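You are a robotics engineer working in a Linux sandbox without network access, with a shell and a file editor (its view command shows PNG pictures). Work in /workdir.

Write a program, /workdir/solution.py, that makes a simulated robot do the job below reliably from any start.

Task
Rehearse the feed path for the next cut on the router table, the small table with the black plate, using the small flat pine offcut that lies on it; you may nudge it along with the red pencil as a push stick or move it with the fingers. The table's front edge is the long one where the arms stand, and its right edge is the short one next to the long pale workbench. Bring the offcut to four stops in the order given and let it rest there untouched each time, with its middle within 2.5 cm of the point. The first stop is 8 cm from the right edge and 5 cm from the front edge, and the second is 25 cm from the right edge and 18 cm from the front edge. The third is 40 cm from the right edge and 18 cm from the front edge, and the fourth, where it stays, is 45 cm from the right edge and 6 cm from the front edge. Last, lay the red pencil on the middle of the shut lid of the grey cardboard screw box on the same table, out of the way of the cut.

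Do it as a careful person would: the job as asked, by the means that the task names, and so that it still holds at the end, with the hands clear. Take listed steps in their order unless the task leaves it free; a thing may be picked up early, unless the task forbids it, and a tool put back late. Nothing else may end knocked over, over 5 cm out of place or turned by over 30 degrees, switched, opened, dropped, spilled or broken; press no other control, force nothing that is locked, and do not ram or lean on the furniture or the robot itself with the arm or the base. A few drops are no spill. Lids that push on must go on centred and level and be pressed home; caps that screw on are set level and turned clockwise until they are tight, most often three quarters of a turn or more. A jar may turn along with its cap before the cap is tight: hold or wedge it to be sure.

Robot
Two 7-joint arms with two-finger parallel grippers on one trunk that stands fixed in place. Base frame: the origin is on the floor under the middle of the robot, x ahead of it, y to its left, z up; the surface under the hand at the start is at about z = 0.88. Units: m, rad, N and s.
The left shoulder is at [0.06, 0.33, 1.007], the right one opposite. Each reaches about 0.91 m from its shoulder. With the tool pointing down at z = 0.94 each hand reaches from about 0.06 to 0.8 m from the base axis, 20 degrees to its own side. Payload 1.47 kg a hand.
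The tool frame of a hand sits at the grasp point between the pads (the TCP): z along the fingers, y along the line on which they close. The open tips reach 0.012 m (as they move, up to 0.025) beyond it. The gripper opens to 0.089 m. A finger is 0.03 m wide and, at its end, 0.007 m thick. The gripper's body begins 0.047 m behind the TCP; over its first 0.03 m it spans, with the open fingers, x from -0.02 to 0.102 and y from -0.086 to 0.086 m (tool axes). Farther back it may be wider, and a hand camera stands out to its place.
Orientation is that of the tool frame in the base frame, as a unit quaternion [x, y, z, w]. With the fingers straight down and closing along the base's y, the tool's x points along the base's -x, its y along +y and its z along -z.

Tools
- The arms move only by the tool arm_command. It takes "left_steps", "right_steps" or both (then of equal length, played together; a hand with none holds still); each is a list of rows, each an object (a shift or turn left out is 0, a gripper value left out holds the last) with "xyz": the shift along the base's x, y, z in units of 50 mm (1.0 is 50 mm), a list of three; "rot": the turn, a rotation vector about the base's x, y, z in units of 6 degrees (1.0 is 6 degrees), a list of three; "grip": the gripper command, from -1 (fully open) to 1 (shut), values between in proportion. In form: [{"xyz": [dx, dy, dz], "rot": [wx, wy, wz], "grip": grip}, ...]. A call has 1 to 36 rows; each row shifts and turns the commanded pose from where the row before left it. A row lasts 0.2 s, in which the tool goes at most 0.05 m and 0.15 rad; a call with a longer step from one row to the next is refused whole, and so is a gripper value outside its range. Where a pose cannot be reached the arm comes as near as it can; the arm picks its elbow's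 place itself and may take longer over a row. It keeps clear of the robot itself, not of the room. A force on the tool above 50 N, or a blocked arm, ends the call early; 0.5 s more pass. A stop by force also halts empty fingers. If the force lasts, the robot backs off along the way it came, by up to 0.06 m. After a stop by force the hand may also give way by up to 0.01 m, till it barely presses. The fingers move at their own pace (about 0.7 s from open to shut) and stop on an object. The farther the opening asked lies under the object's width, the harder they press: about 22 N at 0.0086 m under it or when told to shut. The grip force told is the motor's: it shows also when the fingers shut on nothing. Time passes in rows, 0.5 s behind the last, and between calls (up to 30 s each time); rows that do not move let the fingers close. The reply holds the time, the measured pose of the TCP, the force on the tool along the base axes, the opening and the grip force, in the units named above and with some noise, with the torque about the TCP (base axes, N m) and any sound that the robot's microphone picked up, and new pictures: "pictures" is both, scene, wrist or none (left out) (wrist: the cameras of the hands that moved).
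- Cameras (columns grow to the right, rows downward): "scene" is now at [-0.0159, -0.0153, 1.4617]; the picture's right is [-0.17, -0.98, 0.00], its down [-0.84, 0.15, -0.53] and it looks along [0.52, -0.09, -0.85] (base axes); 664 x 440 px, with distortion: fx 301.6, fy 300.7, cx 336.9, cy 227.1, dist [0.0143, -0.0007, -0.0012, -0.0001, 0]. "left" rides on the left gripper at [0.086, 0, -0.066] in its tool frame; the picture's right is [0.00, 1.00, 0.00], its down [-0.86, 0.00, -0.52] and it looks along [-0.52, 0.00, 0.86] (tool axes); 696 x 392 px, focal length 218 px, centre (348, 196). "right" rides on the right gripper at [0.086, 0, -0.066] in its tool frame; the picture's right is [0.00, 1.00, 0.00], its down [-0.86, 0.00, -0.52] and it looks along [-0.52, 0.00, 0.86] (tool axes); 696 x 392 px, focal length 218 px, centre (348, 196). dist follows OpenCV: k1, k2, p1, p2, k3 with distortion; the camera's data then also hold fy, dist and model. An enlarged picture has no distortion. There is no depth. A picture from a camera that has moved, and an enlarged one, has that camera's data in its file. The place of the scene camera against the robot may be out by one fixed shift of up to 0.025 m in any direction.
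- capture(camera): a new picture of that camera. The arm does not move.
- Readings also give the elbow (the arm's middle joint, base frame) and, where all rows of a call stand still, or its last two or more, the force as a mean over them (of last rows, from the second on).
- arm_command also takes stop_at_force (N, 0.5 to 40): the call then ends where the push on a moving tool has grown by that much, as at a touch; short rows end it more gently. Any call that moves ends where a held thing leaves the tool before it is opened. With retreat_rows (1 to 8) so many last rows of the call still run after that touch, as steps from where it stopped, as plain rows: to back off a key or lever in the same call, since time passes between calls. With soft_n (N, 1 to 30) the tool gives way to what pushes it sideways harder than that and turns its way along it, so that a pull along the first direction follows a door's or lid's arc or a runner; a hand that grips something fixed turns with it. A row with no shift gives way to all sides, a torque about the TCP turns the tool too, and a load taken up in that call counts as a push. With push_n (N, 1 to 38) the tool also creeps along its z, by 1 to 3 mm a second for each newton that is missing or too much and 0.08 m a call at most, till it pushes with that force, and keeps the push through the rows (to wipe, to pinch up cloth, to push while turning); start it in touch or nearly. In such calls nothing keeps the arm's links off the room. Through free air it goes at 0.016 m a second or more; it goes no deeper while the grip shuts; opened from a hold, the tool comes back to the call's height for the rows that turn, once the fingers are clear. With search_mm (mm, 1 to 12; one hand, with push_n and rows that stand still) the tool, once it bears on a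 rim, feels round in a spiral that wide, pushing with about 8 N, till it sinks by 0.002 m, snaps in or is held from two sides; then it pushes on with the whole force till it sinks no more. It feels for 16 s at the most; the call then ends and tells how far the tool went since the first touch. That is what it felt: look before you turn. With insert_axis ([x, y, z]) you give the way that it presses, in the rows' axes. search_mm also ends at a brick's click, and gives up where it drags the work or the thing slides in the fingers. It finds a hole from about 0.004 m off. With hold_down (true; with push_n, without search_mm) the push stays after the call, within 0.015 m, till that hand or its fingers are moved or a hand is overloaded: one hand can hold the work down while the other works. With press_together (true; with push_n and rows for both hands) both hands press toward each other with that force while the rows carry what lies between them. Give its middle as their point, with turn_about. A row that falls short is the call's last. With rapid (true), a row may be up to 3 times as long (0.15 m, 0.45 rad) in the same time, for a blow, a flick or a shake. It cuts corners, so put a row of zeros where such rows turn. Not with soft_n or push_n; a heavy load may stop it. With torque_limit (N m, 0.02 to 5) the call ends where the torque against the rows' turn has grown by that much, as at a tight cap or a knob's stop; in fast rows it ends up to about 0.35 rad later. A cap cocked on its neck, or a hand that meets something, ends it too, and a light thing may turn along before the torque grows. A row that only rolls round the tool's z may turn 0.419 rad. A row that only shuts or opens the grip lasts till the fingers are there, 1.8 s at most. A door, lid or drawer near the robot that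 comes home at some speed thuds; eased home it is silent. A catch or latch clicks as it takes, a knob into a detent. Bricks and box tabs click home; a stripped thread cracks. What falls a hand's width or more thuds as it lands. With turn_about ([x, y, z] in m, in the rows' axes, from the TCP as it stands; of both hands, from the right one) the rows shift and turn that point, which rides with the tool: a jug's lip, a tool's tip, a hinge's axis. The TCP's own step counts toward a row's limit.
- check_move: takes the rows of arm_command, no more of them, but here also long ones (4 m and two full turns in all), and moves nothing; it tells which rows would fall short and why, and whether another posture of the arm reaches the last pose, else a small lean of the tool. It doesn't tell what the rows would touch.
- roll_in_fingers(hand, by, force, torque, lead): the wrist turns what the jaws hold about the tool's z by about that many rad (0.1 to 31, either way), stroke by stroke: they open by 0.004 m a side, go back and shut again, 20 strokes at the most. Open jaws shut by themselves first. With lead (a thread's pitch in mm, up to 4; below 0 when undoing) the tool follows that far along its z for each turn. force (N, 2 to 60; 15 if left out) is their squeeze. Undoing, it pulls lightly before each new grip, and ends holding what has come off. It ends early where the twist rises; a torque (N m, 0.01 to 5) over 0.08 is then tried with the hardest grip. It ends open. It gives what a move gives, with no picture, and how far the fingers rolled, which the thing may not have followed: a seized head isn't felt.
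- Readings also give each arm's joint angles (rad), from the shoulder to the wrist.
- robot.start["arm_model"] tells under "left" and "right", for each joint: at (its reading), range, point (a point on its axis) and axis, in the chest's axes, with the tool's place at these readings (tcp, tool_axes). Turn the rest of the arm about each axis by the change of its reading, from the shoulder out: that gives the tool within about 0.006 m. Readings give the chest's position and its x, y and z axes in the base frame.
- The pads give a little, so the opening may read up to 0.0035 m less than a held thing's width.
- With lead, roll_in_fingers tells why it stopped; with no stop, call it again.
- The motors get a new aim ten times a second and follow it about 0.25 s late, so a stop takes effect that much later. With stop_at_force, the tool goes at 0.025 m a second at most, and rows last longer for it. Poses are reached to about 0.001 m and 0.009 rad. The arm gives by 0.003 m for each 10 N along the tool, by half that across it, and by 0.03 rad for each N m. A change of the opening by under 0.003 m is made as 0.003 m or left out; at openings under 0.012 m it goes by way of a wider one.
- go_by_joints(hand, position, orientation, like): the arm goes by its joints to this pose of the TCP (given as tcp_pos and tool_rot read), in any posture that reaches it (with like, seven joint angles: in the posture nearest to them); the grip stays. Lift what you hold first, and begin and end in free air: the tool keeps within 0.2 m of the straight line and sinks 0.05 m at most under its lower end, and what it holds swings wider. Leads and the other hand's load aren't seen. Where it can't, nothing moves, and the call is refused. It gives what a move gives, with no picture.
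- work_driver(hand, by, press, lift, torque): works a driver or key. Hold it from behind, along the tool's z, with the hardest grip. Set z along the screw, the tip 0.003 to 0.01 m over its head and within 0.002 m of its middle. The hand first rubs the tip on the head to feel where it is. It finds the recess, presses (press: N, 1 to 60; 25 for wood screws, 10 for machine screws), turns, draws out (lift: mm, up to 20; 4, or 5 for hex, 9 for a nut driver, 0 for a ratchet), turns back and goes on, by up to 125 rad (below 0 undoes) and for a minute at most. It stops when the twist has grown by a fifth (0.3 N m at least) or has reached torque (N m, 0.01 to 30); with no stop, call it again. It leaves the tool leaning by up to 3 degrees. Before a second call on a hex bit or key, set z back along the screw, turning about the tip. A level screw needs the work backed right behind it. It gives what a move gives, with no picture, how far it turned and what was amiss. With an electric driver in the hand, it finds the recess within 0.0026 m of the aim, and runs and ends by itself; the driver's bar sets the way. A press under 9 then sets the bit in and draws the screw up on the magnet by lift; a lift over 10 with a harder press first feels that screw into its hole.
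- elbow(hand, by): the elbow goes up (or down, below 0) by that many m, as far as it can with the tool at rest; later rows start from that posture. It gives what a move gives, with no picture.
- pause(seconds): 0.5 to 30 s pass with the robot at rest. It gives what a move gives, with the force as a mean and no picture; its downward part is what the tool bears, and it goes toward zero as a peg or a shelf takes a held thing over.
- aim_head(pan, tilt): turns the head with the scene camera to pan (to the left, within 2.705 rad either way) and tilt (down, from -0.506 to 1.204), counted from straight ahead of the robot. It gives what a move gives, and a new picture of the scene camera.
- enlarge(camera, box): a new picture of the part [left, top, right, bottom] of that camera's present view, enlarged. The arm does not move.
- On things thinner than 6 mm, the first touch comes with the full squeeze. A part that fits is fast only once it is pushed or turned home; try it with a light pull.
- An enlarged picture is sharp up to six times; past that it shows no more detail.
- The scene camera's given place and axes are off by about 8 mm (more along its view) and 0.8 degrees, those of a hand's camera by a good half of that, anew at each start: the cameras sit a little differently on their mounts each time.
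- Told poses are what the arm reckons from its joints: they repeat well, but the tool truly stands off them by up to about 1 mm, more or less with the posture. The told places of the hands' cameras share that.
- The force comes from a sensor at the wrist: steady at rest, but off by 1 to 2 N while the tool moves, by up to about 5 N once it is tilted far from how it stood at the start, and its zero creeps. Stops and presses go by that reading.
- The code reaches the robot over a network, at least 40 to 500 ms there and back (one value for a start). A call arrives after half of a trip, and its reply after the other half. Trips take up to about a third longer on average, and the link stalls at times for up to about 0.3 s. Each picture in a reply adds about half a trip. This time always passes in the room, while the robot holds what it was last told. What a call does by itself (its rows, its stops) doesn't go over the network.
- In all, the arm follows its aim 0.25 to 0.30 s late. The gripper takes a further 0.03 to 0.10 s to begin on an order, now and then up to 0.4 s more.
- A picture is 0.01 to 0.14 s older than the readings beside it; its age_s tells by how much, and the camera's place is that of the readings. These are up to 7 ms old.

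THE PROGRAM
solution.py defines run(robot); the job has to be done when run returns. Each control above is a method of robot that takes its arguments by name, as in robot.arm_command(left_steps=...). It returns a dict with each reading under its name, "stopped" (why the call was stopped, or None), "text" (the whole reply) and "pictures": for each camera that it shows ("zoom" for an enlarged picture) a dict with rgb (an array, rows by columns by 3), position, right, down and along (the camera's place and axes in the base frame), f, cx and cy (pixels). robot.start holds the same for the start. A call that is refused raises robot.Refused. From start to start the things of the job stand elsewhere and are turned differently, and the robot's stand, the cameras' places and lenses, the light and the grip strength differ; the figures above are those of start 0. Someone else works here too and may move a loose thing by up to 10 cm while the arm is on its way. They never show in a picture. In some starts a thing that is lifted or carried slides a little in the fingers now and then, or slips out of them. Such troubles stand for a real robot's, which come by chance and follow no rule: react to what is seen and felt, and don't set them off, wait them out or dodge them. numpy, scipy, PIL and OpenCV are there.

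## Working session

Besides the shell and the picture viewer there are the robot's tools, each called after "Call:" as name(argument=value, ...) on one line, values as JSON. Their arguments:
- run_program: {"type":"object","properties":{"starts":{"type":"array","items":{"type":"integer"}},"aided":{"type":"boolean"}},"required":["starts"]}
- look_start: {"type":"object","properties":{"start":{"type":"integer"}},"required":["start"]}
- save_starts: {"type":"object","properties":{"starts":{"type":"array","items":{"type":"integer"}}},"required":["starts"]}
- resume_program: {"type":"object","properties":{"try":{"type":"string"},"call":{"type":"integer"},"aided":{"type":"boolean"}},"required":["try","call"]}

Start 0 reads:
t: 0.0
left_tcp_pos: [0.3889, 0.0441, 1.0603]
left_tool_rot: [0.001, 1.0, -0.001, 0.0]
left_wrist_force: [0.0, 0.0, 0.0]
left_wrist_torque: [0.0, 0.0, 0.0]
left_width: 0.0888
left_grip_force: 0.1
left_joint angles: [0.649, -0.148, 0.061, 1.934, 0.01, 1.354, -2.435]
left_elbow: [0.0651, 0.322, 1.305]
right_tcp_pos: [0.4324, -0.4166, 1.1208]
right_tool_rot: [0.0, 1.0, 0.0, 0.0]
right_wrist_force: [0.0, 0.0, 0.0]
right_wrist_torque: [0.0, 0.0, 0.0]
right_width: 0.0888
right_grip_force: 0.0
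right_joint angles: [-1.265, -0.482, 0.768, 1.899, 0.328, 1.6, 2.594]
right_elbow: [0.0642, -0.2221, 1.2842]
chest position: [0.0002, -0.0001, 1.0069]
chest axes: [[1.0, -0.0002, 0.0], [0.0002, 1.0, 0.0], [0.0, 0.0, 1.0]]
head pan, tilt: [-0.175, 1.014]
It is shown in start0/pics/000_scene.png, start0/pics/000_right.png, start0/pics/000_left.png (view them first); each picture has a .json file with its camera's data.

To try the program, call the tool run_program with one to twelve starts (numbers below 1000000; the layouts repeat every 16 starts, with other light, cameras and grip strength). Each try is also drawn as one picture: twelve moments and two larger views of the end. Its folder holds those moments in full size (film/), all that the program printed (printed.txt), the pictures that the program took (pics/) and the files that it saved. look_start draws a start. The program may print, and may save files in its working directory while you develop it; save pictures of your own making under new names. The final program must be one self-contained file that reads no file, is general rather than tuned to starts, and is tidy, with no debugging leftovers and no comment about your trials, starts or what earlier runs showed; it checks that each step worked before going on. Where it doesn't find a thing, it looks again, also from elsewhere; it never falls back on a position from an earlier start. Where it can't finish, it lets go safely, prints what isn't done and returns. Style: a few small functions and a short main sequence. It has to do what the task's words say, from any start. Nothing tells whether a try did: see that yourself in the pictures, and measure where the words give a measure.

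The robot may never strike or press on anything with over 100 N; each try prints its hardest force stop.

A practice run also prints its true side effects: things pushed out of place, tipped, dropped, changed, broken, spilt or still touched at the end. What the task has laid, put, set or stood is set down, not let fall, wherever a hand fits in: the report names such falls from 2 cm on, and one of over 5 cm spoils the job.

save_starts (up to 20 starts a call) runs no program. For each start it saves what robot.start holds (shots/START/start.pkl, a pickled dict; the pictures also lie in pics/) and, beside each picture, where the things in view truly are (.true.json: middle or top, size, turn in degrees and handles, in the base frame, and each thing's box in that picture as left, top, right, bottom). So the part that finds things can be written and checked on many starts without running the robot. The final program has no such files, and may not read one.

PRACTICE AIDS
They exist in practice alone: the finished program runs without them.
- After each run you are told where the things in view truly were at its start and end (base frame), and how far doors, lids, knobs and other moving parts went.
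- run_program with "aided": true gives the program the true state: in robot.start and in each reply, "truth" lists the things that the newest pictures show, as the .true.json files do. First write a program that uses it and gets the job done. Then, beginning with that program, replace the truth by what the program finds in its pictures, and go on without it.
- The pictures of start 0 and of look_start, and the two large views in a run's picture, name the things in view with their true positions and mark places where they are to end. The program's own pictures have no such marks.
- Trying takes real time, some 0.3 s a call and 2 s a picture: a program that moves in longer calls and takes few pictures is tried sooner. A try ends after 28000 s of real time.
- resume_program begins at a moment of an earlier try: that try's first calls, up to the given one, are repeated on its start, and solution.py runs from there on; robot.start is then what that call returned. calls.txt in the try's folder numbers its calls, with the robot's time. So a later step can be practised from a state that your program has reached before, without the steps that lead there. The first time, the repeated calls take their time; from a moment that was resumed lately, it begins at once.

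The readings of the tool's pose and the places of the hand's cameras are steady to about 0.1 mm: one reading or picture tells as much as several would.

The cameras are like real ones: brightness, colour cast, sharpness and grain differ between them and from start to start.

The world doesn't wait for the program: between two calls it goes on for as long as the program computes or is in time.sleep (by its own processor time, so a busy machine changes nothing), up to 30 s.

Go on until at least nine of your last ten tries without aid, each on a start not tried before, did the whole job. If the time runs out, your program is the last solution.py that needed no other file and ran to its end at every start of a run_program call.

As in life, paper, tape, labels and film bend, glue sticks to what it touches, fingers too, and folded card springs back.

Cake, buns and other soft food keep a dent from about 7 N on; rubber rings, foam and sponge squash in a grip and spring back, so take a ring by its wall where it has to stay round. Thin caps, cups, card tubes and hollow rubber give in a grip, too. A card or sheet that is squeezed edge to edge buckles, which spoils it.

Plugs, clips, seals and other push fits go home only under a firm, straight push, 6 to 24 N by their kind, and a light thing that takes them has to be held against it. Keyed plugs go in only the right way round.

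```bash
cd /workdir; ls -laR . | head -50; cat start0/pics/*.json; nproc; free -g; python3 -c "import cv2, scipy, numpy; print(cv2.__version__, scipy.__version__, numpy.__version__)"
```

```text
.:
total 16
drwxr-xr-x  4 agent agent 4096 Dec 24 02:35 .
drwxr-xr-x 22 root  root  4096 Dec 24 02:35 ..
drwxr-xr-x  2 agent agent 4096 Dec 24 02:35 pics
drwxr-xr-x  3 agent agent 4096 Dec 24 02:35 start0

./pics:
total 8
drwxr-xr-x 2 agent agent 4096 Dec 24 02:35 .
drwxr-xr-x 4 agent agent 4096 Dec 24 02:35 ..

./start0:
total 12
drwxr-xr-x 3 agent agent 4096 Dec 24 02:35 .
drwxr-xr-x 4 agent agent 4096 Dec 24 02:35 ..
drwxr-xr-x 2 agent agent 4096 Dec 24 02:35 pics

./start0/pics:
total 1212
drwxr-xr-x 2 agent agent   4096 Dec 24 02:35 .
drwxr-xr-x 3 agent agent   4096 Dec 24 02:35 ..
-rw-r--r-- 1 agent agent    197 Jan  1  1970 000_left.json
-rw-r--r-- 1 agent agent 377226 Jan  1  1970 000_left.png
-rw-r--r-- 1 agent agent    192 Jan  1  1970 000_right.json
-rw-r--r-- 1 agent agent 394083 Jan  1  1970 000_right.png
-rw-r--r-- 1 agent agent    281 Jan  1  1970 000_scene.json
-rw-r--r-- 1 agent agent 440851 Jan  1  1970 000_scene.png
{"position": [0.3018, 0.0449, 1.1263], "right": [0.0021, 1.0, -0.0021], "down": [0.8563, -0.0007, 0.5165], "along": [0.5165, -0.0029, -0.8562], "f": 217.8, "cx": 348.0, "cy": 196.0, "age_s": 0.018}{"position": [0.3468, -0.4157, 1.1863], "right": [0.0002, 1.0, -0.0005], "down": [0.8565, 0.0, 0.516], "along": [0.516, -0.0007, -0.8565], "f": 217.8, "cx": 348.0, "cy": 196.0, "age_s": 0.043}{"position": [-0.0159, -0.0153, 1.4617], "right": [-0.1745, -0.9847, 0.0], "down": [-0.8361, 0.1482, -0.5282], "along": [0.5201, -0.0922, -0.8491], "f": 301.6, "cx": 336.9, "cy": 227.1, "fy": 300.7, "dist": [0.0143, -0.0007, -0.0012, -0.0001, 0], "model": "radial", "age_s":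 0.043}2
               total        used        free      shared  buff/cache   available
Mem:               3           0           3           0           0           3
Swap:              0           0           0
4.12.0 1.16.1 2.3.5
```

View /workdir/start0/pics/000_scene.png

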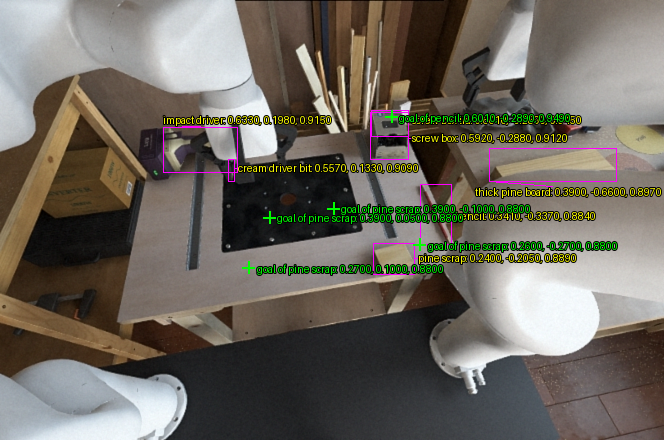

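View /workdir/start0/pics/000_right.png

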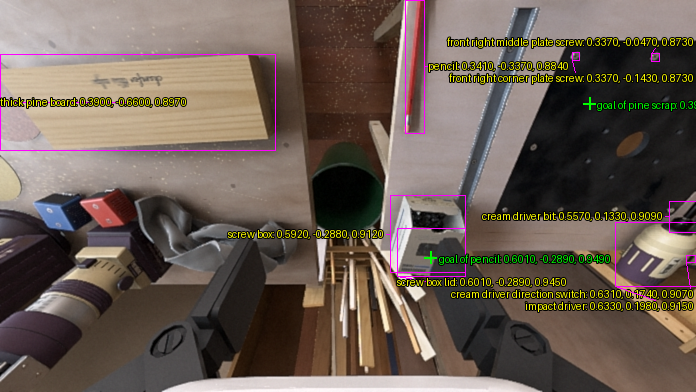

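View /workdir/start0/pics/000_left.png

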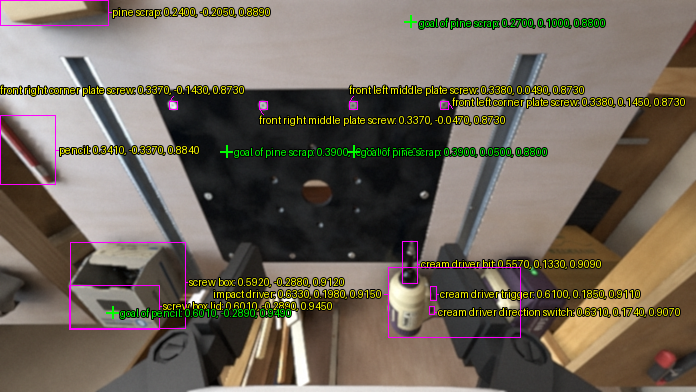

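Call:
save_starts(starts=[0,1,2,3,4,5,6,7,8,9,10,11,12,13,14,15])

```text
shots/0: start.pkl, pics/000_scene.true.json, pics/000_right.true.json, pics/000_left.true.json
shots/1: start.pkl, pics/000_scene.true.json, pics/000_right.true.json, pics/000_left.true.json
shots/2: start.pkl, pics/000_scene.true.json, pics/000_right.true.json, pics/000_left.true.json
shots/3: start.pkl, pics/000_scene.true.json, pics/000_right.true.json, pics/000_left.true.json
shots/4: start.pkl, pics/000_scene.true.json, pics/000_right.true.json, pics/000_left.true.json
shots/5: start.pkl, pics/000_scene.true.json, pics/000_right.true.json, pics/000_left.true.json
shots/6: start.pkl, pics/000_scene.true.json, pics/000_right.true.json, pics/000_left.true.json
shots/7: start.pkl, pics/000_scene.true.json, pics/000_right.true.json, pics/000_left.true.json
shots/8: start.pkl, pics/000_scene.true.json, pics/000_right.true.json, pics/000_left.true.json
shots/9: start.pkl, pics/000_scene.true.json, pics/000_right.true.json, pics/000_left.true.json
shots/10: start.pkl, pics/000_scene.true.json, pics/000_right.true.json, pics/000_left.true.json
shots/11: start.pkl, pics/000_scene.true.json, pics/000_right.true.json, pics/000_left.true.json
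shots/12: start.pkl, pics/000_scene.true.json, pics/000_right.true.json, pics/000_left.true.json
shots/13: start.pkl, pics/000_scene.true.json, pics/000_right.true.json, pics/000_left.true.json
shots/14: start.pkl, pics/000_scene.true.json, pics/000_right.true.json, pics/000_left.true.json
shots/15: start.pkl, pics/000_scene.true.json, pics/000_right.true.json, pics/000_left.true.json
```

Call:
look_start(start=1)

```text
t: 0.0
left_tcp_pos: [0.3826, 0.0839, 1.1012]
left_tool_rot: [0.0, 1.0, 0.0, 0.0]
left_wrist_force: [0.0, 0.0, 0.0]
left_wrist_torque: [0.0, 0.0, 0.0]
left_width: 0.0889
left_grip_force: 0.0
left_joint angles: [0.813, -0.243, -0.138, 1.908, -0.033, 1.473, -2.459]
left_elbow: [0.0518, 0.3501, 1.304]
right_tcp_pos: [0.3301, -0.2113, 1.1353]
right_tool_rot: [0.001, 1.0, 0.001, 0.001]
right_wrist_force: [0.0, 0.0, 0.0]
right_wrist_torque: [0.0, 0.0, 0.0]
right_width: 0.0889
right_grip_force: 0.1
right_joint angles: [1.115, -0.675, -0.429, 2.072, -0.265, 1.693, -2.402]
right_elbow: [0.0149, -0.4709, 1.2659]
chest position: [0.0, 0.0002, 1.0072]
chest axes: [[1.0, -0.0002, 0.0], [0.0002, 1.0, 0.0], [0.0, 0.0, 1.0]]
head pan, tilt: [0.25, 0.967]
pictures: runs/002_start1/pics/000_scene.png, runs/002_start1/pics/000_right.png, runs/002_start1/pics/000_left.png
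```

```bash
cd /workdir; cat shots/0/pics/000_scene.true.json; echo; cat shots/0/pics/000_left.true.json; echo; python3 -c "
import pickle
d=pickle.load(open('shots/0/start.pkl','rb'))
for k,v in d.items():
    if k=='pictures':
        for c,p in v.items(): print(c,{a:(b if a!='rgb' else b.shape) for a,b in p.items()})
    else: print(k,repr(v))
"
```

```text
{"time_s": 0.0, "things": [{"name": "pine scrap", "centre": [0.24, -0.205, 0.889], "size": [0.07, 0.05, 0.018], "yaw": -83.0, "tilt": 0, "foot_top_z": [0.88, 0.898], "box": [373, 243, 414, 274]}, {"name": "router table front edge", "top": [0.25, 0.0, 0.88], "size": [0.66, 0.08], "yaw": -90.0}, {"name": "black insert plate", "top": [0.4, 0.0, 0.88], "size": [0.26, 0.1], "yaw": -90.0}, {"name": "router table top", "top": [0.4, 0.0, 0.88], "size": [0.66, 0.36], "yaw": -90.0}, {"name": "pencil", "centre": [0.341, -0.337, 0.884], "size": [0.172, 0.008, 0.008], "yaw": -178.0, "tilt": 0, "foot_top_z": [0.88, 0.888], "box": [420, 184, 451, 244]}, {"name": "screw box lid", "centre": [0.601, -0.289, 0.945], "handles": [[0.556, -0.285, 0.945]], "moves": "turns", "axis": [0.1, 1.0, 0.0], "pivot": [0.649, -0.294, 0.944], "now": -0.0, "shut_open": [0.0, 150.0], "box": [371, 110, 408, 136]}, {"name": "front left middle plate screw", "centre": [0.338, 0.049, 0.873], "moves": "slides", "axis": [0.0, 0.0, 1.0], "now": -0.0, "shut_open": [0.0, 0.008]}, {"name": "front right middle plate screw", "centre": [0.337, -0.047, 0.873], "moves": "slides", "axis": [0.0, 0.0, 1.0], "now": -0.0, "shut_open": [0.0, 0.008]}, {"name": "front left corner plate screw", "centre": [0.338, 0.145, 0.873], "moves": "slides", "axis": [0.0, 0.0, 1.0], "now": -0.0, "shut_open": [0.0, 0.008]}, {"name": "cream driver bit", "centre": [0.557, 0.133, 0.909], "moves":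 "turns", "axis": [-1.0, -0.09, 0.0], "pivot": [0.577, 0.135, 0.909], "now": -0.0, "shut_open": [0.0, 360.0], "box": [228, 159, 234, 181]}, {"name": "front right corner plate screw", "centre": [0.337, -0.143, 0.873], "moves": "slides", "axis": [0.0, 0.0, 1.0], "now": -0.0, "shut_open": [0.0, 0.008]}, {"name": "cream driver trigger", "centre": [0.61, 0.185, 0.911], "handles": [[0.601, 0.184, 0.911]], "moves": "slides", "axis": [1.0, 0.09, 0.0], "now": -0.0, "shut_open": [0.0, 0.008]}, {"name": "screw box", "centre": [0.592, -0.288, 0.912], "size": [0.081, 0.115, 0.064], "yaw": -96.0, "tilt": 0, "foot_top_z": [0.88, 0.944], "box": [370, 112, 408, 159]}, {"name": "cream driver direction switch", "centre": [0.631, 0.174, 0.907], "handles": [[0.631, 0.173, 0.929], [0.631, 0.175, 0.884]], "moves": "slides", "axis": [0.0, -0.05, 1.0], "now": -0.004, "shut_open": [-0.004, 0.004]}, {"name": "impact driver", "centre": [0.633, 0.198, 0.915], "size": [0.174, 0.073, 0.12], "yaw": -85.0, "tilt": 90, "foot_top_z": [0.875, 0.956], "box": [163, 127, 237, 172]}, {"name": "thick pine board", "centre": [0.39, -0.66, 0.897], "size": [0.28, 0.09, 0.034], "yaw": -87.0, "tilt": 0, "foot_top_z": [0.88, 0.914], "box": [489, 148, 616, 181]}]}
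{"time_s": 0.0, "things": [{"name": "pine scrap", "centre": [0.24, -0.205, 0.889], "size": [0.07, 0.05, 0.018], "yaw": -83.0, "tilt": 0, "foot_top_z": [0.88, 0.898], "box": [0, 0, 108, 25]}, {"name": "router table front edge", "top": [0.25, 0.0, 0.88], "size": [0.66, 0.08], "yaw": -90.0}, {"name": "black insert plate", "top": [0.4, 0.0, 0.88], "size": [0.26, 0.1], "yaw": -90.0}, {"name": "router table top", "top": [0.4, 0.0, 0.88], "size": [0.66, 0.36], "yaw": -90.0}, {"name": "pencil", "centre": [0.341, -0.337, 0.884], "size": [0.172, 0.008, 0.008], "yaw": -178.0, "tilt": 0, "foot_top_z": [0.88, 0.888], "box": [0, 115, 55, 184]}, {"name": "screw box lid", "centre": [0.601, -0.289, 0.945], "handles": [[0.556, -0.285, 0.945]], "moves": "turns", "axis": [0.1, 1.0, 0.0], "pivot": [0.649, -0.294, 0.944], "now": -0.0, "shut_open": [0.0, 150.0], "box": [69, 285, 159, 329]}, {"name": "front left middle plate screw", "centre": [0.338, 0.049, 0.873], "moves": "slides", "axis": [0.0, 0.0, 1.0], "now": -0.0, "shut_open": [0.0, 0.008], "box": [349, 101, 357, 109]}, {"name": "front right middle plate screw", "centre": [0.337, -0.047, 0.873], "moves": "slides", "axis": [0.0, 0.0, 1.0], "now": -0.0, "shut_open": [0.0, 0.008], "box": [259, 101, 267, 109]}, {"name": "front left corner plate screw", "centre": [0.338, 0.145, 0.873], "moves": "slides", "axis": [0.0, 0.0, 1.0], "now": -0.0, "shut_open": [0.0, 0.008], "box": [440, 101, 448, 109]}, {"name": "cream driver bit", "centre": [0.557, 0.133, 0.909], "moves": "turns", "axis": [-1.0, -0.09, 0.0], "pivot": [0.577, 0.135, 0.909], "now": -0.0, "shut_open": [0.0, 360.0], "box": [402, 241, 417, 283]}, {"name": "front right corner plate screw", "centre": [0.337, -0.143, 0.873], "moves": "slides", "axis": [0.0, 0.0, 1.0], "now": -0.0, "shut_open":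 [0.0, 0.008], "box": [169, 101, 177, 109]}, {"name": "cream driver trigger", "centre": [0.61, 0.185, 0.911], "handles": [[0.601, 0.184, 0.911]], "moves": "slides", "axis": [1.0, 0.09, 0.0], "now": -0.0, "shut_open": [0.0, 0.008], "box": [430, 286, 436, 300]}, {"name": "screw box", "centre": [0.592, -0.288, 0.912], "size": [0.081, 0.115, 0.064], "yaw": -96.0, "tilt": 0, "foot_top_z": [0.88, 0.944], "box": [70, 242, 185, 328]}, {"name": "cream driver direction switch", "centre": [0.631, 0.174, 0.907], "handles": [[0.631, 0.173, 0.929], [0.631, 0.175, 0.884]], "moves": "slides", "axis": [0.0, -0.05, 1.0], "now": -0.004, "shut_open": [-0.004, 0.004], "box": [429, 306, 434, 314]}, {"name": "impact driver", "centre": [0.633, 0.198, 0.915], "size": [0.174, 0.073, 0.12], "yaw": -85.0, "tilt": 90, "foot_top_z": [0.875, 0.956], "box": [388, 267, 520, 337]}, {"name": "thick pine board", "centre": [0.39, -0.66, 0.897], "size": [0.28, 0.09, 0.034], "yaw": -87.0, "tilt": 0, "foot_top_z": [0.88, 0.914]}]}
stopped None
text 't: 0.0\nleft_tcp_pos: [0.3889, 0.0441, 1.0603]\nleft_tool_rot: [0.001, 1.0, -0.001, 0.0]\nleft_wrist_force: [0.0, 0.0, 0.0]\nleft_wrist_torque: [0.0, 0.0, 0.0]\nleft_width: 0.0888\nleft_grip_force: 0.1\nleft_joint angles: [0.649, -0.148, 0.061, 1.934, 0.01, 1.354, -2.435]\nleft_elbow: [0.0651, 0.322, 1.305]\nright_tcp_pos: [0.4324, -0.4166, 1.1208]\nright_tool_rot: [0.0, 1.0, 0.0, 0.0]\nright_wrist_force: [0.0, 0.0, 0.0]\nright_wrist_torque: [0.0, 0.0, 0.0]\nright_width: 0.0888\nright_grip_force: 0.0\nright_joint angles: [-1.265, -0.482, 0.768, 1.899, 0.328, 1.6, 2.594]\nright_elbow: [0.0642, -0.2221, 1.2842]\nchest position: [0.0002, -0.0001, 1.0069]\nchest axes: [[1.0, -0.0002, 0.0], [0.0002, 1.0, 0.0], [0.0, 0.0, 1.0]]\nhead pan, tilt: [-0.175, 1.014]'
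t 0.0
left_tcp_pos [0.3889, 0.0441, 1.0603]
left_tool_rot [0.001, 1.0, -0.001, 0.0]
left_wrist_force [0.0, 0.0, 0.0]
left_wrist_torque [0.0, 0.0, 0.0]
left_width 0.0888
left_grip_force 0.1
left_joint angles [0.649, -0.148, 0.061, 1.934, 0.01, 1.354, -2.435]
left_elbow [0.0651, 0.322, 1.305]
right_tcp_pos [0.4324, -0.4166, 1.1208]
right_tool_rot [0.0, 1.0, 0.0, 0.0]
right_wrist_force [0.0, 0.0, 0.0]
right_wrist_torque [0.0, 0.0, 0.0]
right_width 0.0888
right_grip_force 0.0
right_joint angles [-1.265, -0.482, 0.768, 1.899, 0.328, 1.6, 2.594]
right_elbow [0.0642, -0.2221, 1.2842]
chest position [0.0002, -0.0001, 1.0069]
chest axes [[1.0, -0.0002, 0.0], [0.0002, 1.0, 0.0], [0.0, 0.0, 1.0]]
head pan, tilt [-0.175, 1.014]
scene {'position': array([-0.0159, -0.0153,  1.4617]), 'right': array([-0.1745, -0.9847,  0.    ]), 'down': array([-0.8361,  0.1482, -0.5282]), 'along': array([ 0.5201, -0.0922, -0.8491]), 'f': 301.6, 'cx': 336.9, 'cy': 227.1, 'fy': 300.7, 'dist': array([ 0.0143, -0.0007, -0.0012, -0.0001,  0.    ]), 'model': 'radial', 'age_s': 0.043, 'rgb': (440, 664, 3)}
right {'position': array([ 0.3468, -0.4157,  1.1863]), 'right': array([ 2.e-04,  1.e+00, -5.e-04]), 'down': array([0.8565, 0.    , 0.516 ]), 'along': array([ 5.160e-01, -7.000e-04, -8.565e-01]), 'f': 217.8, 'cx': 348.0, 'cy': 196.0, 'age_s': 0.043, 'rgb': (392, 696, 3)}
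left {'position': array([0.3018, 0.0449, 1.1263]), 'right': array([ 0.0021,  1.    , -0.0021]), 'down': array([ 8.563e-01, -7.000e-04,  5.165e-01]), 'along': array([ 0.5165, -0.0029, -0.8562]), 'f': 217.8, 'cx': 348.0, 'cy': 196.0, 'age_s': 0.018, 'rgb': (392, 696, 3)}
arm_model {'left': {'at': [0.64909, -0.1487, 0.06109, 1.93417, 0.00977, 1.35507, -2.43561], 'range': [[-3.05433, 3.05433], [-2.02458, 2.05949], [-3.05433, 3.05433], [-0.05236, 3.15905], [-3.05433, 3.05433], [-1.65806, 3.10669], [-3.05433, 3.05433]], 'point': [[0.06, 0.33, 0.0], [0.06, 0.33, 0.0], [0.0254, 0.3562, 0.2898], [0.0648, 0.3224, 0.2975], [0.3311, 0.0936, 0.3002], [0.3311, 0.0936, 0.3002], [0.3889, 0.0441, 0.2033]], 'axis': [[0.0, 0.0, -1.0], [0.6045, 0.7966, 0.0], [0.1181, -0.0896, -0.989], [0.6515, 0.7586, 0.0091], [-0.7425, 0.635, 0.2132], [0.6499, 0.76, -0.0006], [-0.0004, 0.001, 1.0]], 'slides': [False, False, False, False, False, False, False], 'tcp': [0.389, 0.0439, 0.0535], 'tool_axes': [[-1.0, 0.0014, -0.0004], [0.0014, 1.0, -0.001], [0.0004, -0.001, -1.0]]}, 'right': {'at': [-1.26554, -0.48154, 0.76777, 1.89909, 0.32812, 1.60082, 2.59391], 'range': [[-3.05433, 3.05433], [-2.02458, 2.05949], [-3.05433, 3.05433], [-0.05236, 3.15905], [-3.05433, 3.05433], [-1.65806, 3.10669], [-3.05433, 3.05433]], 'point': [[0.06, -0.33, 0.0], [0.06, -0.33, 0.0], [0.0192, -0.2006, 0.2597], [0.064, -0.2215, 0.2772], [0.3674, -0.3774, 0.3607], [0.3674, -0.3774, 0.3607], [0.4323, -0.4169, 0.2637]], 'axis': [[0.0, 0.0, 1.0], [0.9538, 0.3006, 0.0], [-0.1392, 0.4418, 0.8862], [0.5012, 0.8033, -0.3217], [0.8533, -0.5205, 0.0298], [0.5207, 0.8537, 0.0004], [0.0, 0.0005, -1.0]], 'slides': [False, False, False, False, False, False, False], 'tcp': [0.4323, -0.4168, 0.1139], 'tool_axes': [[-1.0, -0.0001, 0.0], [-0.0001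, 1.0, 0.0005], [0.0, 0.0005, -1.0]]}}
```

```bash
cd /workdir; mkdir -p my; python3 -c "
from PIL import Image
for g in range(4):
    im=Image.new('RGB',(664*2,440*2))
    for i in range(4):
        im.paste(Image.open(f'shots/{g*4+i}/pics/000_scene.png'),((i%2)*664,(i//2)*440))
    im.save(f'my/scene{g}.png')
"; ls shots/0/pics
```

```text
000_left.json
000_left.png
000_left.true.json
000_right.json
000_right.png
000_right.true.json
000_scene.json
000_scene.png
000_scene.true.json
```

View /workdir/runs/002_start1/pics/000_scene.png

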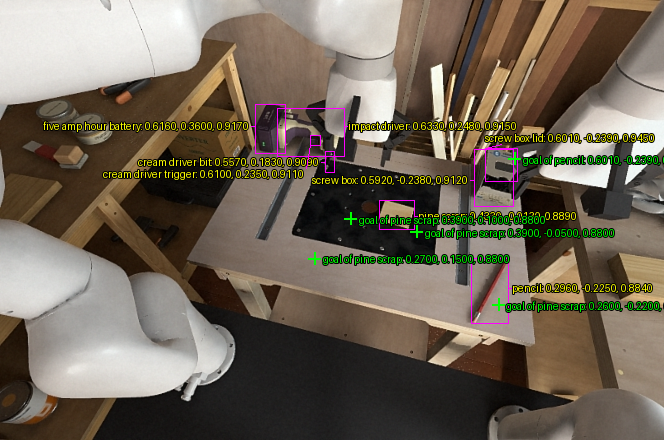

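View /workdir/my/scene0.png

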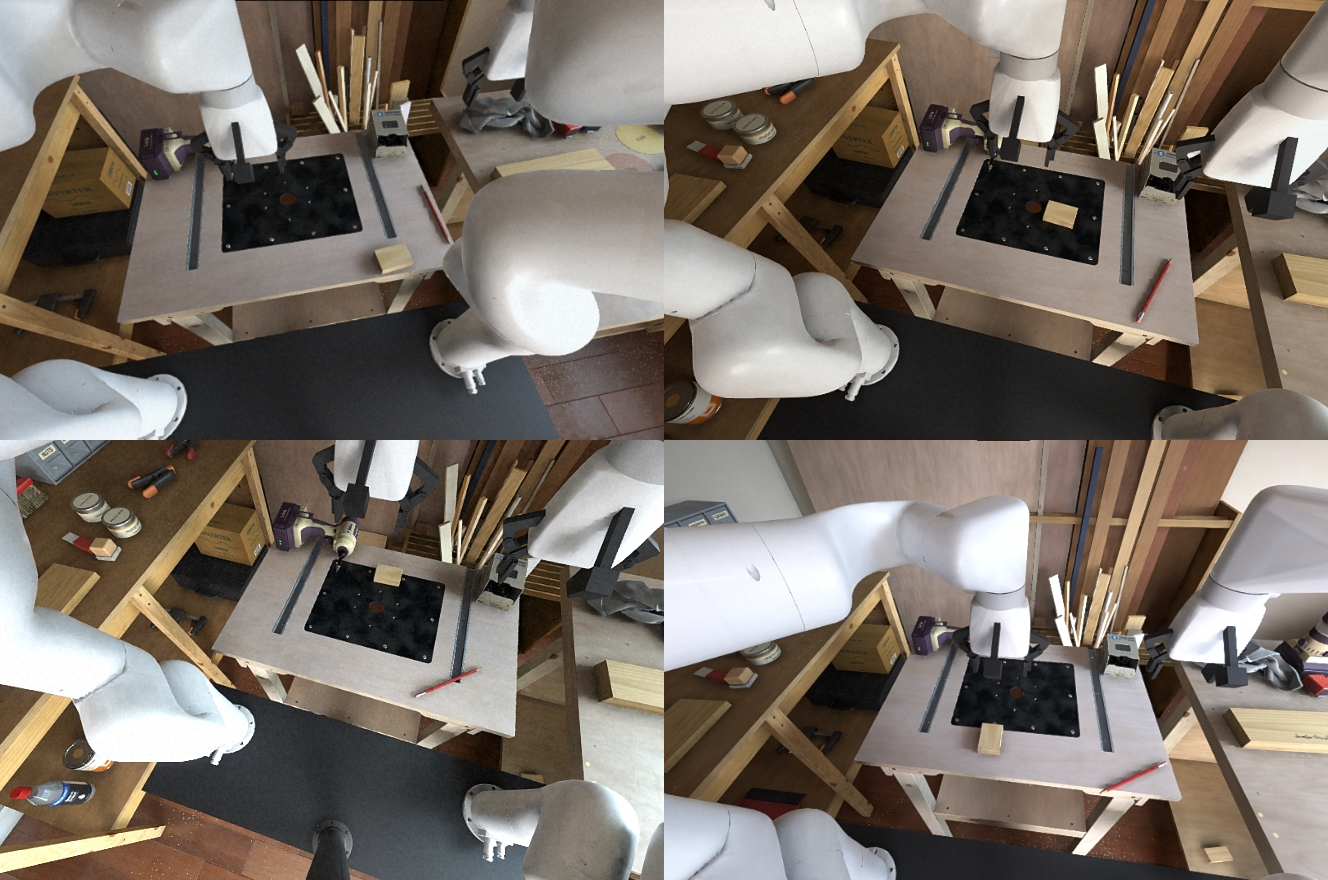

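View /workdir/my/scene1.png

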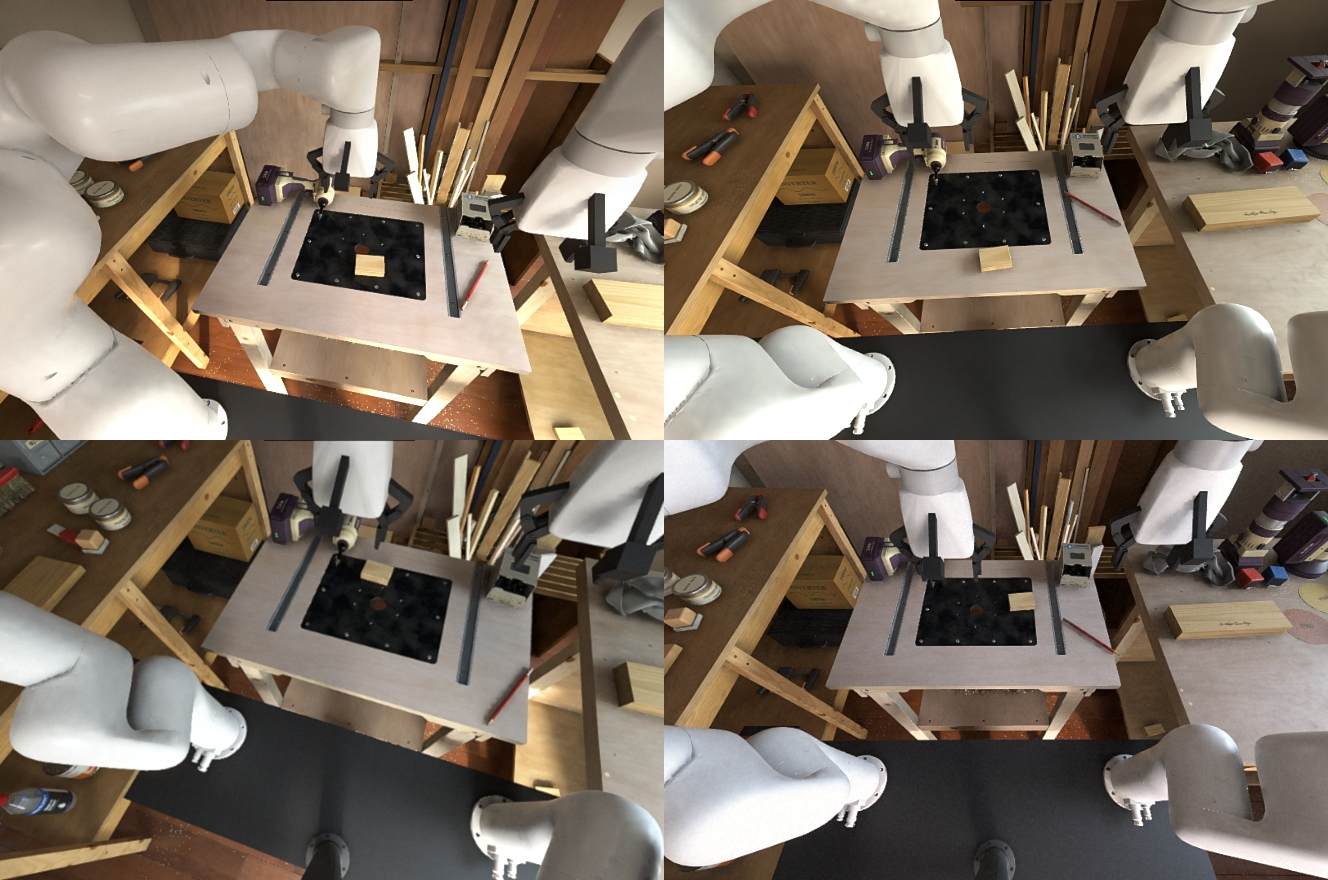

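View /workdir/my/scene2.png

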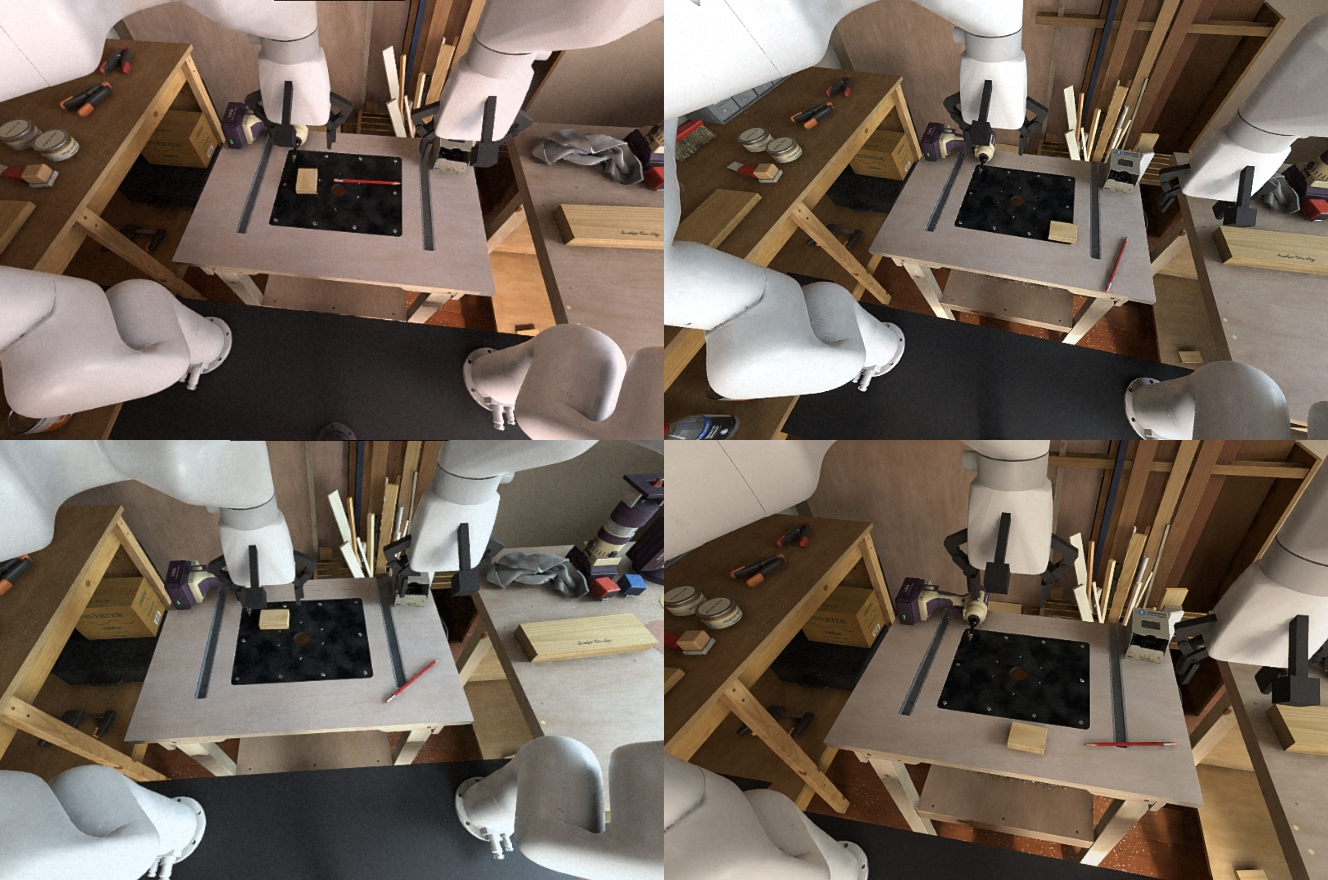

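View /workdir/my/scene3.png

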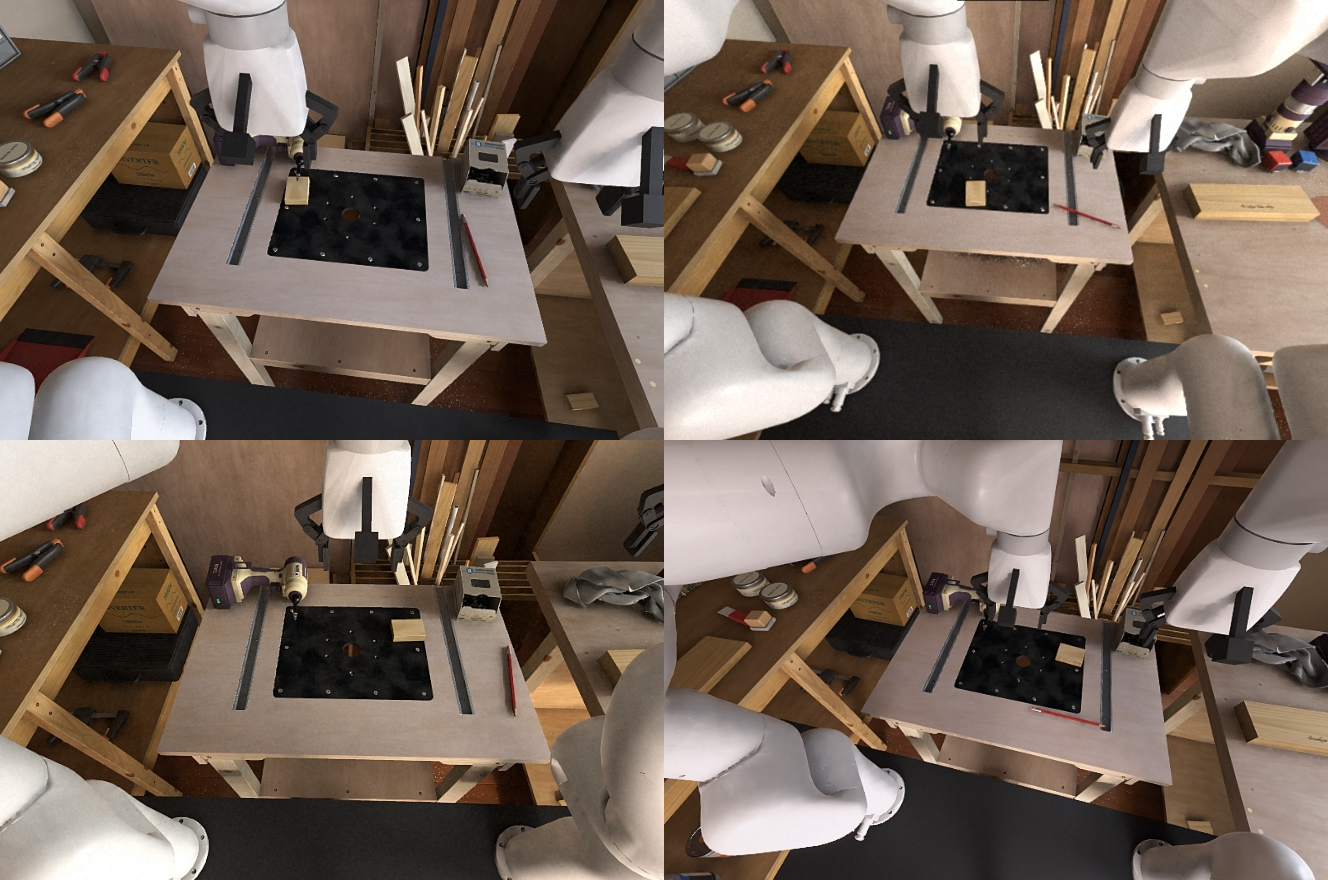

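```bash
cd /workdir; cat > my/summ.py <<'E'
import json,pickle,sys,glob
for s in sorted(int(p.split('/')[1]) for p in glob.glob('shots/*')):
    T={}
    for c in ('scene','left','right'):
        for t in json.load(open(f'shots/{s}/pics/000_{c}.true.json'))['things']: T[t['name']]=t
    d=pickle.load(open(f'shots/{s}/start.pkl','rb'))
    print(s,'L',d['left_tcp_pos'],'R',d['right_tcp_pos'],d['text'].split('\n')[-1], 'f',d['pictures']['scene']['f'],d['pictures']['left']['f'],d['pictures']['right']['f'], d['pictures']['scene']['rgb'].shape,d['pictures']['left']['rgb'].shape)
    for n in ['router table top','pine scrap','pencil','screw box','screw box lid','impact driver']:
        if n in T:
            t=T[n]; print('   ',n,t.get('centre',t.get('top')),t.get('size'),t.get('yaw'))
    print('    others',[ (n,T[n].get('centre')) for n in T if n not in ['router table top','pine scrap','pencil','screw box','screw box lid','impact driver','router table front edge','black insert plate'] and 'plate screw' not in n and 'cream driver' not in n])
E
python3 my/summ.py
```

```text
0 L [0.3889, 0.0441, 1.0603] R [0.4324, -0.4166, 1.1208] head pan, tilt: [-0.175, 1.014] f 301.6 217.8 217.8 (440, 664, 3) (392, 696, 3)
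    router table top [0.4, 0.0, 0.88] [0.66, 0.36] -90.0
    pine scrap [0.24, -0.205, 0.889] [0.07, 0.05, 0.018] -83.0
    pencil [0.341, -0.337, 0.884] [0.172, 0.008, 0.008] -178.0
    screw box [0.592, -0.288, 0.912] [0.081, 0.115, 0.064] -96.0
    screw box lid [0.601, -0.289, 0.945] None None
    impact driver [0.633, 0.198, 0.915] [0.174, 0.073, 0.12] -85.0
    others [('thick pine board', [0.39, -0.66, 0.897])]
1 L [0.3826, 0.0839, 1.1012] R [0.3301, -0.2113, 1.1353] head pan, tilt: [0.25, 0.967] f 316.6 217.8 217.8 (440, 664, 3) (392, 696, 3)
    router table top [0.4, 0.05, 0.88] [0.66, 0.36] -90.0
    pine scrap [0.433, -0.013, 0.889] [0.07, 0.05, 0.018] 84.0
    pencil [0.296, -0.225, 0.884] [0.172, 0.008, 0.008] -24.0
    screw box [0.592, -0.238, 0.912] [0.081, 0.115, 0.064] -96.0
    screw box lid [0.601, -0.239, 0.945] None None
    impact driver [0.633, 0.248, 0.915] [0.174, 0.073, 0.12] -85.0
    others [('five amp hour battery', [0.616, 0.36, 0.917])]
2 L [0.3816, 0.0881, 1.1692] R [0.3495, -0.1769, 1.1525] head pan, tilt: [0.307, 1.126] f 272.8 217.8 217.8 (440, 664, 3) (392, 696, 3)
    router table top [0.4, 0.05, 0.88] [0.66, 0.36] -90.0
    pine scrap [0.554, 0.047, 0.889] [0.07, 0.05, 0.018] 93.0
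    pencil [0.287, -0.154, 0.884] [0.172, 0.008, 0.008] -49.0
    screw box [0.592, -0.238, 0.912] [0.081, 0.115, 0.064] -96.0
    screw box lid [0.601, -0.239, 0.945] None None
    impact driver [0.633, 0.248, 0.915] [0.174, 0.073, 0.12] -85.0
    others [('five amp hour battery', [0.616, 0.36, 0.917])]
3 L [0.3832, 0.081, 1.0924] R [0.3914, -0.2462, 1.1052] head pan, tilt: [0.119, 0.787] f 276.2 217.8 217.8 (440, 664, 3) (392, 696, 3)
    router table top [0.45, 0.05, 0.88] [0.66, 0.36] -90.0
    pine scrap [0.34, 0.102, 0.889] [0.07, 0.05, 0.018] -180.0
    pencil [0.287, -0.215, 0.884] [0.172, 0.008, 0.008] 119.0
    screw box [0.642, -0.238, 0.912] [0.081, 0.115, 0.064] -96.0
    screw box lid [0.651, -0.239, 0.945] None None
    impact driver [0.683, 0.248, 0.915] [0.174, 0.073, 0.12] -85.0
    others [('thick pine board', [0.44, -0.61, 0.897]), ('five amp hour battery', [0.666, 0.36, 0.917])]
4 L [0.4887, 0.0912, 1.0855] R [0.3331, -0.2061, 1.1394] head pan, tilt: [0.195, 0.798] f 290.4 217.8 217.8 (440, 664, 3) (392, 696, 3)
    router table top [0.45, 0.05, 0.88] [0.66, 0.36] -90.0
    pine scrap [0.441, 0.026, 0.889] [0.07, 0.05, 0.018] 95.0
    pencil [0.439, -0.225, 0.884] [0.172, 0.008, 0.008] -28.0
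    screw box [0.642, -0.238, 0.912] [0.081, 0.115, 0.064] -96.0
    screw box lid [0.651, -0.239, 0.945] None None
    impact driver [0.683, 0.248, 0.915] [0.174, 0.073, 0.12] -85.0
    others [('five amp hour battery', [0.666, 0.36, 0.917])]
5 L [0.3748, 0.1121, 1.1541] R [0.3314, -0.2086, 1.1748] head pan, tilt: [-0.044, 0.972] f 279.7 217.8 217.8 (440, 664, 3) (392, 696, 3)
    router table top [0.4, 0.05, 0.88] [0.66, 0.36] -90.0
    pine scrap [0.286, 0.028, 0.889] [0.07, 0.05, 0.018] 97.0
    pencil [0.427, -0.23, 0.884] [0.172, 0.008, 0.008] 47.0
    screw box [0.592, -0.238, 0.912] [0.081, 0.115, 0.064] -96.0
    screw box lid [0.601, -0.239, 0.945] None None
    impact driver [0.633, 0.248, 0.915] [0.174, 0.073, 0.12] -85.0
    others [('five amp hour battery', [0.616, 0.361, 0.917])]
6 L [0.3745, 0.1117, 1.1237] R [0.348, -0.1787, 1.1675] head pan, tilt: [0.302, 1.108] f 290.4 217.8 217.8 (440, 664, 3) (392, 696, 3)
    router table top [0.4, 0.05, 0.88] [0.66, 0.36] -90.0
    pine scrap [0.536, 0.079, 0.889] [0.07, 0.05, 0.018] -94.0
    pencil [0.297, -0.265, 0.884] [0.172, 0.008, 0.008] 153.0
    screw box [0.592, -0.238, 0.912] [0.081, 0.115, 0.064] -96.0
    screw box lid [0.601, -0.239, 0.945] None None
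    impact driver [0.633, 0.248, 0.915] [0.174, 0.073, 0.12] -85.0
    others [('five amp hour battery', [0.616, 0.36, 0.917])]
7 L [0.3836, 0.0793, 1.1069] R [0.3761, -0.2704, 1.1355] head pan, tilt: [-0.009, 1.04] f 259.0 217.8 217.8 (440, 664, 3) (392, 696, 3)
    router table top [0.45, 0.05, 0.88] [0.66, 0.36] -90.0
    pine scrap [0.519, -0.074, 0.889] [0.07, 0.05, 0.018] 96.0
    pencil [0.4, -0.251, 0.884] [0.172, 0.008, 0.008] -134.0
    screw box [0.642, -0.238, 0.912] [0.081, 0.115, 0.064] -96.0
    screw box lid [0.651, -0.239, 0.945] None None
    impact driver [0.683, 0.248, 0.915] [0.174, 0.073, 0.12] -85.0
    others [('thick pine board', [0.44, -0.61, 0.897]), ('five amp hour battery', [0.666, 0.36, 0.917])]
8 L [0.3759, 0.1078, 1.1095] R [0.3598, -0.1541, 1.1157] head pan, tilt: [0.115, 1.028] f 287.8 217.8 217.8 (440, 664, 3) (392, 696, 3)
    router table top [0.4, 0.05, 0.88] [0.66, 0.36] -90.0
    pine scrap [0.46, 0.137, 0.889] [0.07, 0.05, 0.018] 5.0
    pencil [0.477, -0.018, 0.884] [0.172, 0.008, 0.008] -88.0
    screw box [0.592, -0.238, 0.912] [0.081, 0.115, 0.064] -96.0
    screw box lid [0.601, -0.239, 0.945] None None
    impact driver [0.633, 0.248, 0.915] [0.174, 0.073, 0.12] -85.0
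    others [('five amp hour battery', [0.616, 0.36, 0.917])]
9 L [0.382, 0.0868, 1.162] R [0.3637, -0.2863, 1.0855] head pan, tilt: [0.194, 0.951] f 265.0 217.8 217.8 (440, 664, 3) (392, 696, 3)
    router table top [0.45, 0.05, 0.88] [0.66, 0.36] -90.0
    pine scrap [0.403, -0.083, 0.889] [0.07, 0.05, 0.018] -90.0
    pencil [0.339, -0.221, 0.884] [0.172, 0.008, 0.008] -19.0
    screw box [0.642, -0.238, 0.912] [0.081, 0.115, 0.064] -96.0
    screw box lid [0.651, -0.239, 0.945] None None
    impact driver [0.683, 0.248, 0.915] [0.174, 0.073, 0.12] -85.0
    others [('thick pine board', [0.44, -0.61, 0.897]), ('grey rag', [0.667, -0.567, 0.908])]
10 L [0.3816, 0.0851, 1.0803] R [0.3455, -0.1844, 1.1223] head pan, tilt: [-0.058, 0.998] f 303.7 217.8 217.8 (440, 664, 3) (392, 696, 3)
    router table top [0.4, 0.05, 0.88] [0.66, 0.36] -90.0
    pine scrap [0.506, 0.12, 0.889] [0.07, 0.05, 0.018] 88.0
    pencil [0.31, -0.197, 0.884] [0.172, 0.008, 0.008] -53.0
    screw box [0.592, -0.238, 0.912] [0.081, 0.115, 0.064] -96.0
    screw box lid [0.601, -0.239, 0.945] None None
    impact driver [0.633, 0.248, 0.915] [0.174, 0.073, 0.12] -85.0
    others [('five amp hour battery', [0.616, 0.36, 0.917])]
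11 L [0.3862, 0.0621, 1.1827] R [0.3167, -0.2306, 1.1387] head pan, tilt: [0.173, 0.841] f 339.5 217.8 217.8 (440, 664, 3) (392, 696, 3)
    router table top [0.45, 0.05, 0.88] [0.66, 0.36] -90.0
    pine scrap [0.328, 0.011, 0.889] [0.07, 0.05, 0.018] -93.0
    pencil [0.351, -0.186, 0.884] [0.172, 0.008, 0.008] 100.0
    screw box [0.642, -0.238, 0.912] [0.081, 0.115, 0.064] -96.0
    screw box lid [0.651, -0.239, 0.945] None None
    impact driver [0.683, 0.248, 0.915] [0.174, 0.073, 0.12] -85.0
    others []
12 L [0.36, 0.1543, 1.1604] R [0.3303, -0.2115, 1.1528] head pan, tilt: [0.11, 0.918] f 347.4 217.8 217.8 (440, 664, 3) (392, 696, 3)
    router table top [0.45, 0.05, 0.88] [0.66, 0.36] -90.0
    pine scrap [0.545, 0.178, 0.889] [0.07, 0.05, 0.018] 7.0
    pencil [0.437, -0.202, 0.884] [0.172, 0.008, 0.008] -171.0
    screw box [0.642, -0.238, 0.912] [0.081, 0.115, 0.064] -96.0
    screw box lid [0.651, -0.239, 0.945] None None
    impact driver [0.683, 0.248, 0.915] [0.174, 0.073, 0.12] -85.0
    others [('five amp hour battery', [0.666, 0.36, 0.917])]
13 L [0.3796, 0.0946, 1.1539] R [0.4096, -0.2158, 1.0846] head pan, tilt: [0.079, 0.997] f 282.6 217.8 217.8 (440, 664, 3) (392, 696, 3)
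    router table top [0.5, 0.05, 0.88] [0.66, 0.36] -90.0
    pine scrap [0.468, 0.084, 0.889] [0.07, 0.05, 0.018] -173.0
    pencil [0.423, -0.204, 0.884] [0.172, 0.008, 0.008] 70.0
    screw box [0.692, -0.238, 0.912] [0.081, 0.115, 0.064] -96.0
    screw box lid [0.701, -0.239, 0.945] None None
    others [('thick pine board', [0.49, -0.61, 0.897])]
14 L [0.3916, -0.0014, 1.1602] R [0.4219, -0.4411, 1.1653] head pan, tilt: [0.023, 0.97] f 336.8 217.8 217.8 (440, 664, 3) (392, 696, 3)
    router table top [0.4, 0.0, 0.88] [0.66, 0.36] -90.0
    pine scrap [0.498, -0.124, 0.889] [0.07, 0.05, 0.018] -87.0
    pencil [0.375, -0.324, 0.884] [0.172, 0.008, 0.008] 169.0
    screw box [0.592, -0.288, 0.912] [0.081, 0.115, 0.064] -96.0
    screw box lid [0.601, -0.289, 0.945] None None
    impact driver [0.633, 0.198, 0.915] [0.174, 0.073, 0.12] -85.0
    others [('thick pine board', [0.39, -0.66, 0.897]), ('grey rag', [0.617, -0.617, 0.908]), ('chamfer bit', [0.636, -0.8, 1.102]), ('router speed dial', [0.636, -0.76, 0.97])]
15 L [0.3853, 0.0705, 1.099] R [0.339, -0.1959, 1.1491] head pan, tilt: [0.225, 0.962] f 268.1 217.8 217.8 (440, 664, 3) (392, 696, 3)
    router table top [0.4, 0.05, 0.88] [0.66, 0.36] -90.0
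    pine scrap [0.492, -0.07, 0.889] [0.07, 0.05, 0.018] 83.0
    pencil [0.305, -0.08, 0.884] [0.172, 0.008, 0.008] -92.0
    screw box [0.592, -0.238, 0.912] [0.081, 0.115, 0.064] -96.0
    screw box lid [0.601, -0.239, 0.945] None None
    impact driver [0.633, 0.248, 0.915] [0.174, 0.073, 0.12] -85.0
    others [('five amp hour battery', [0.616, 0.36, 0.917])]
```

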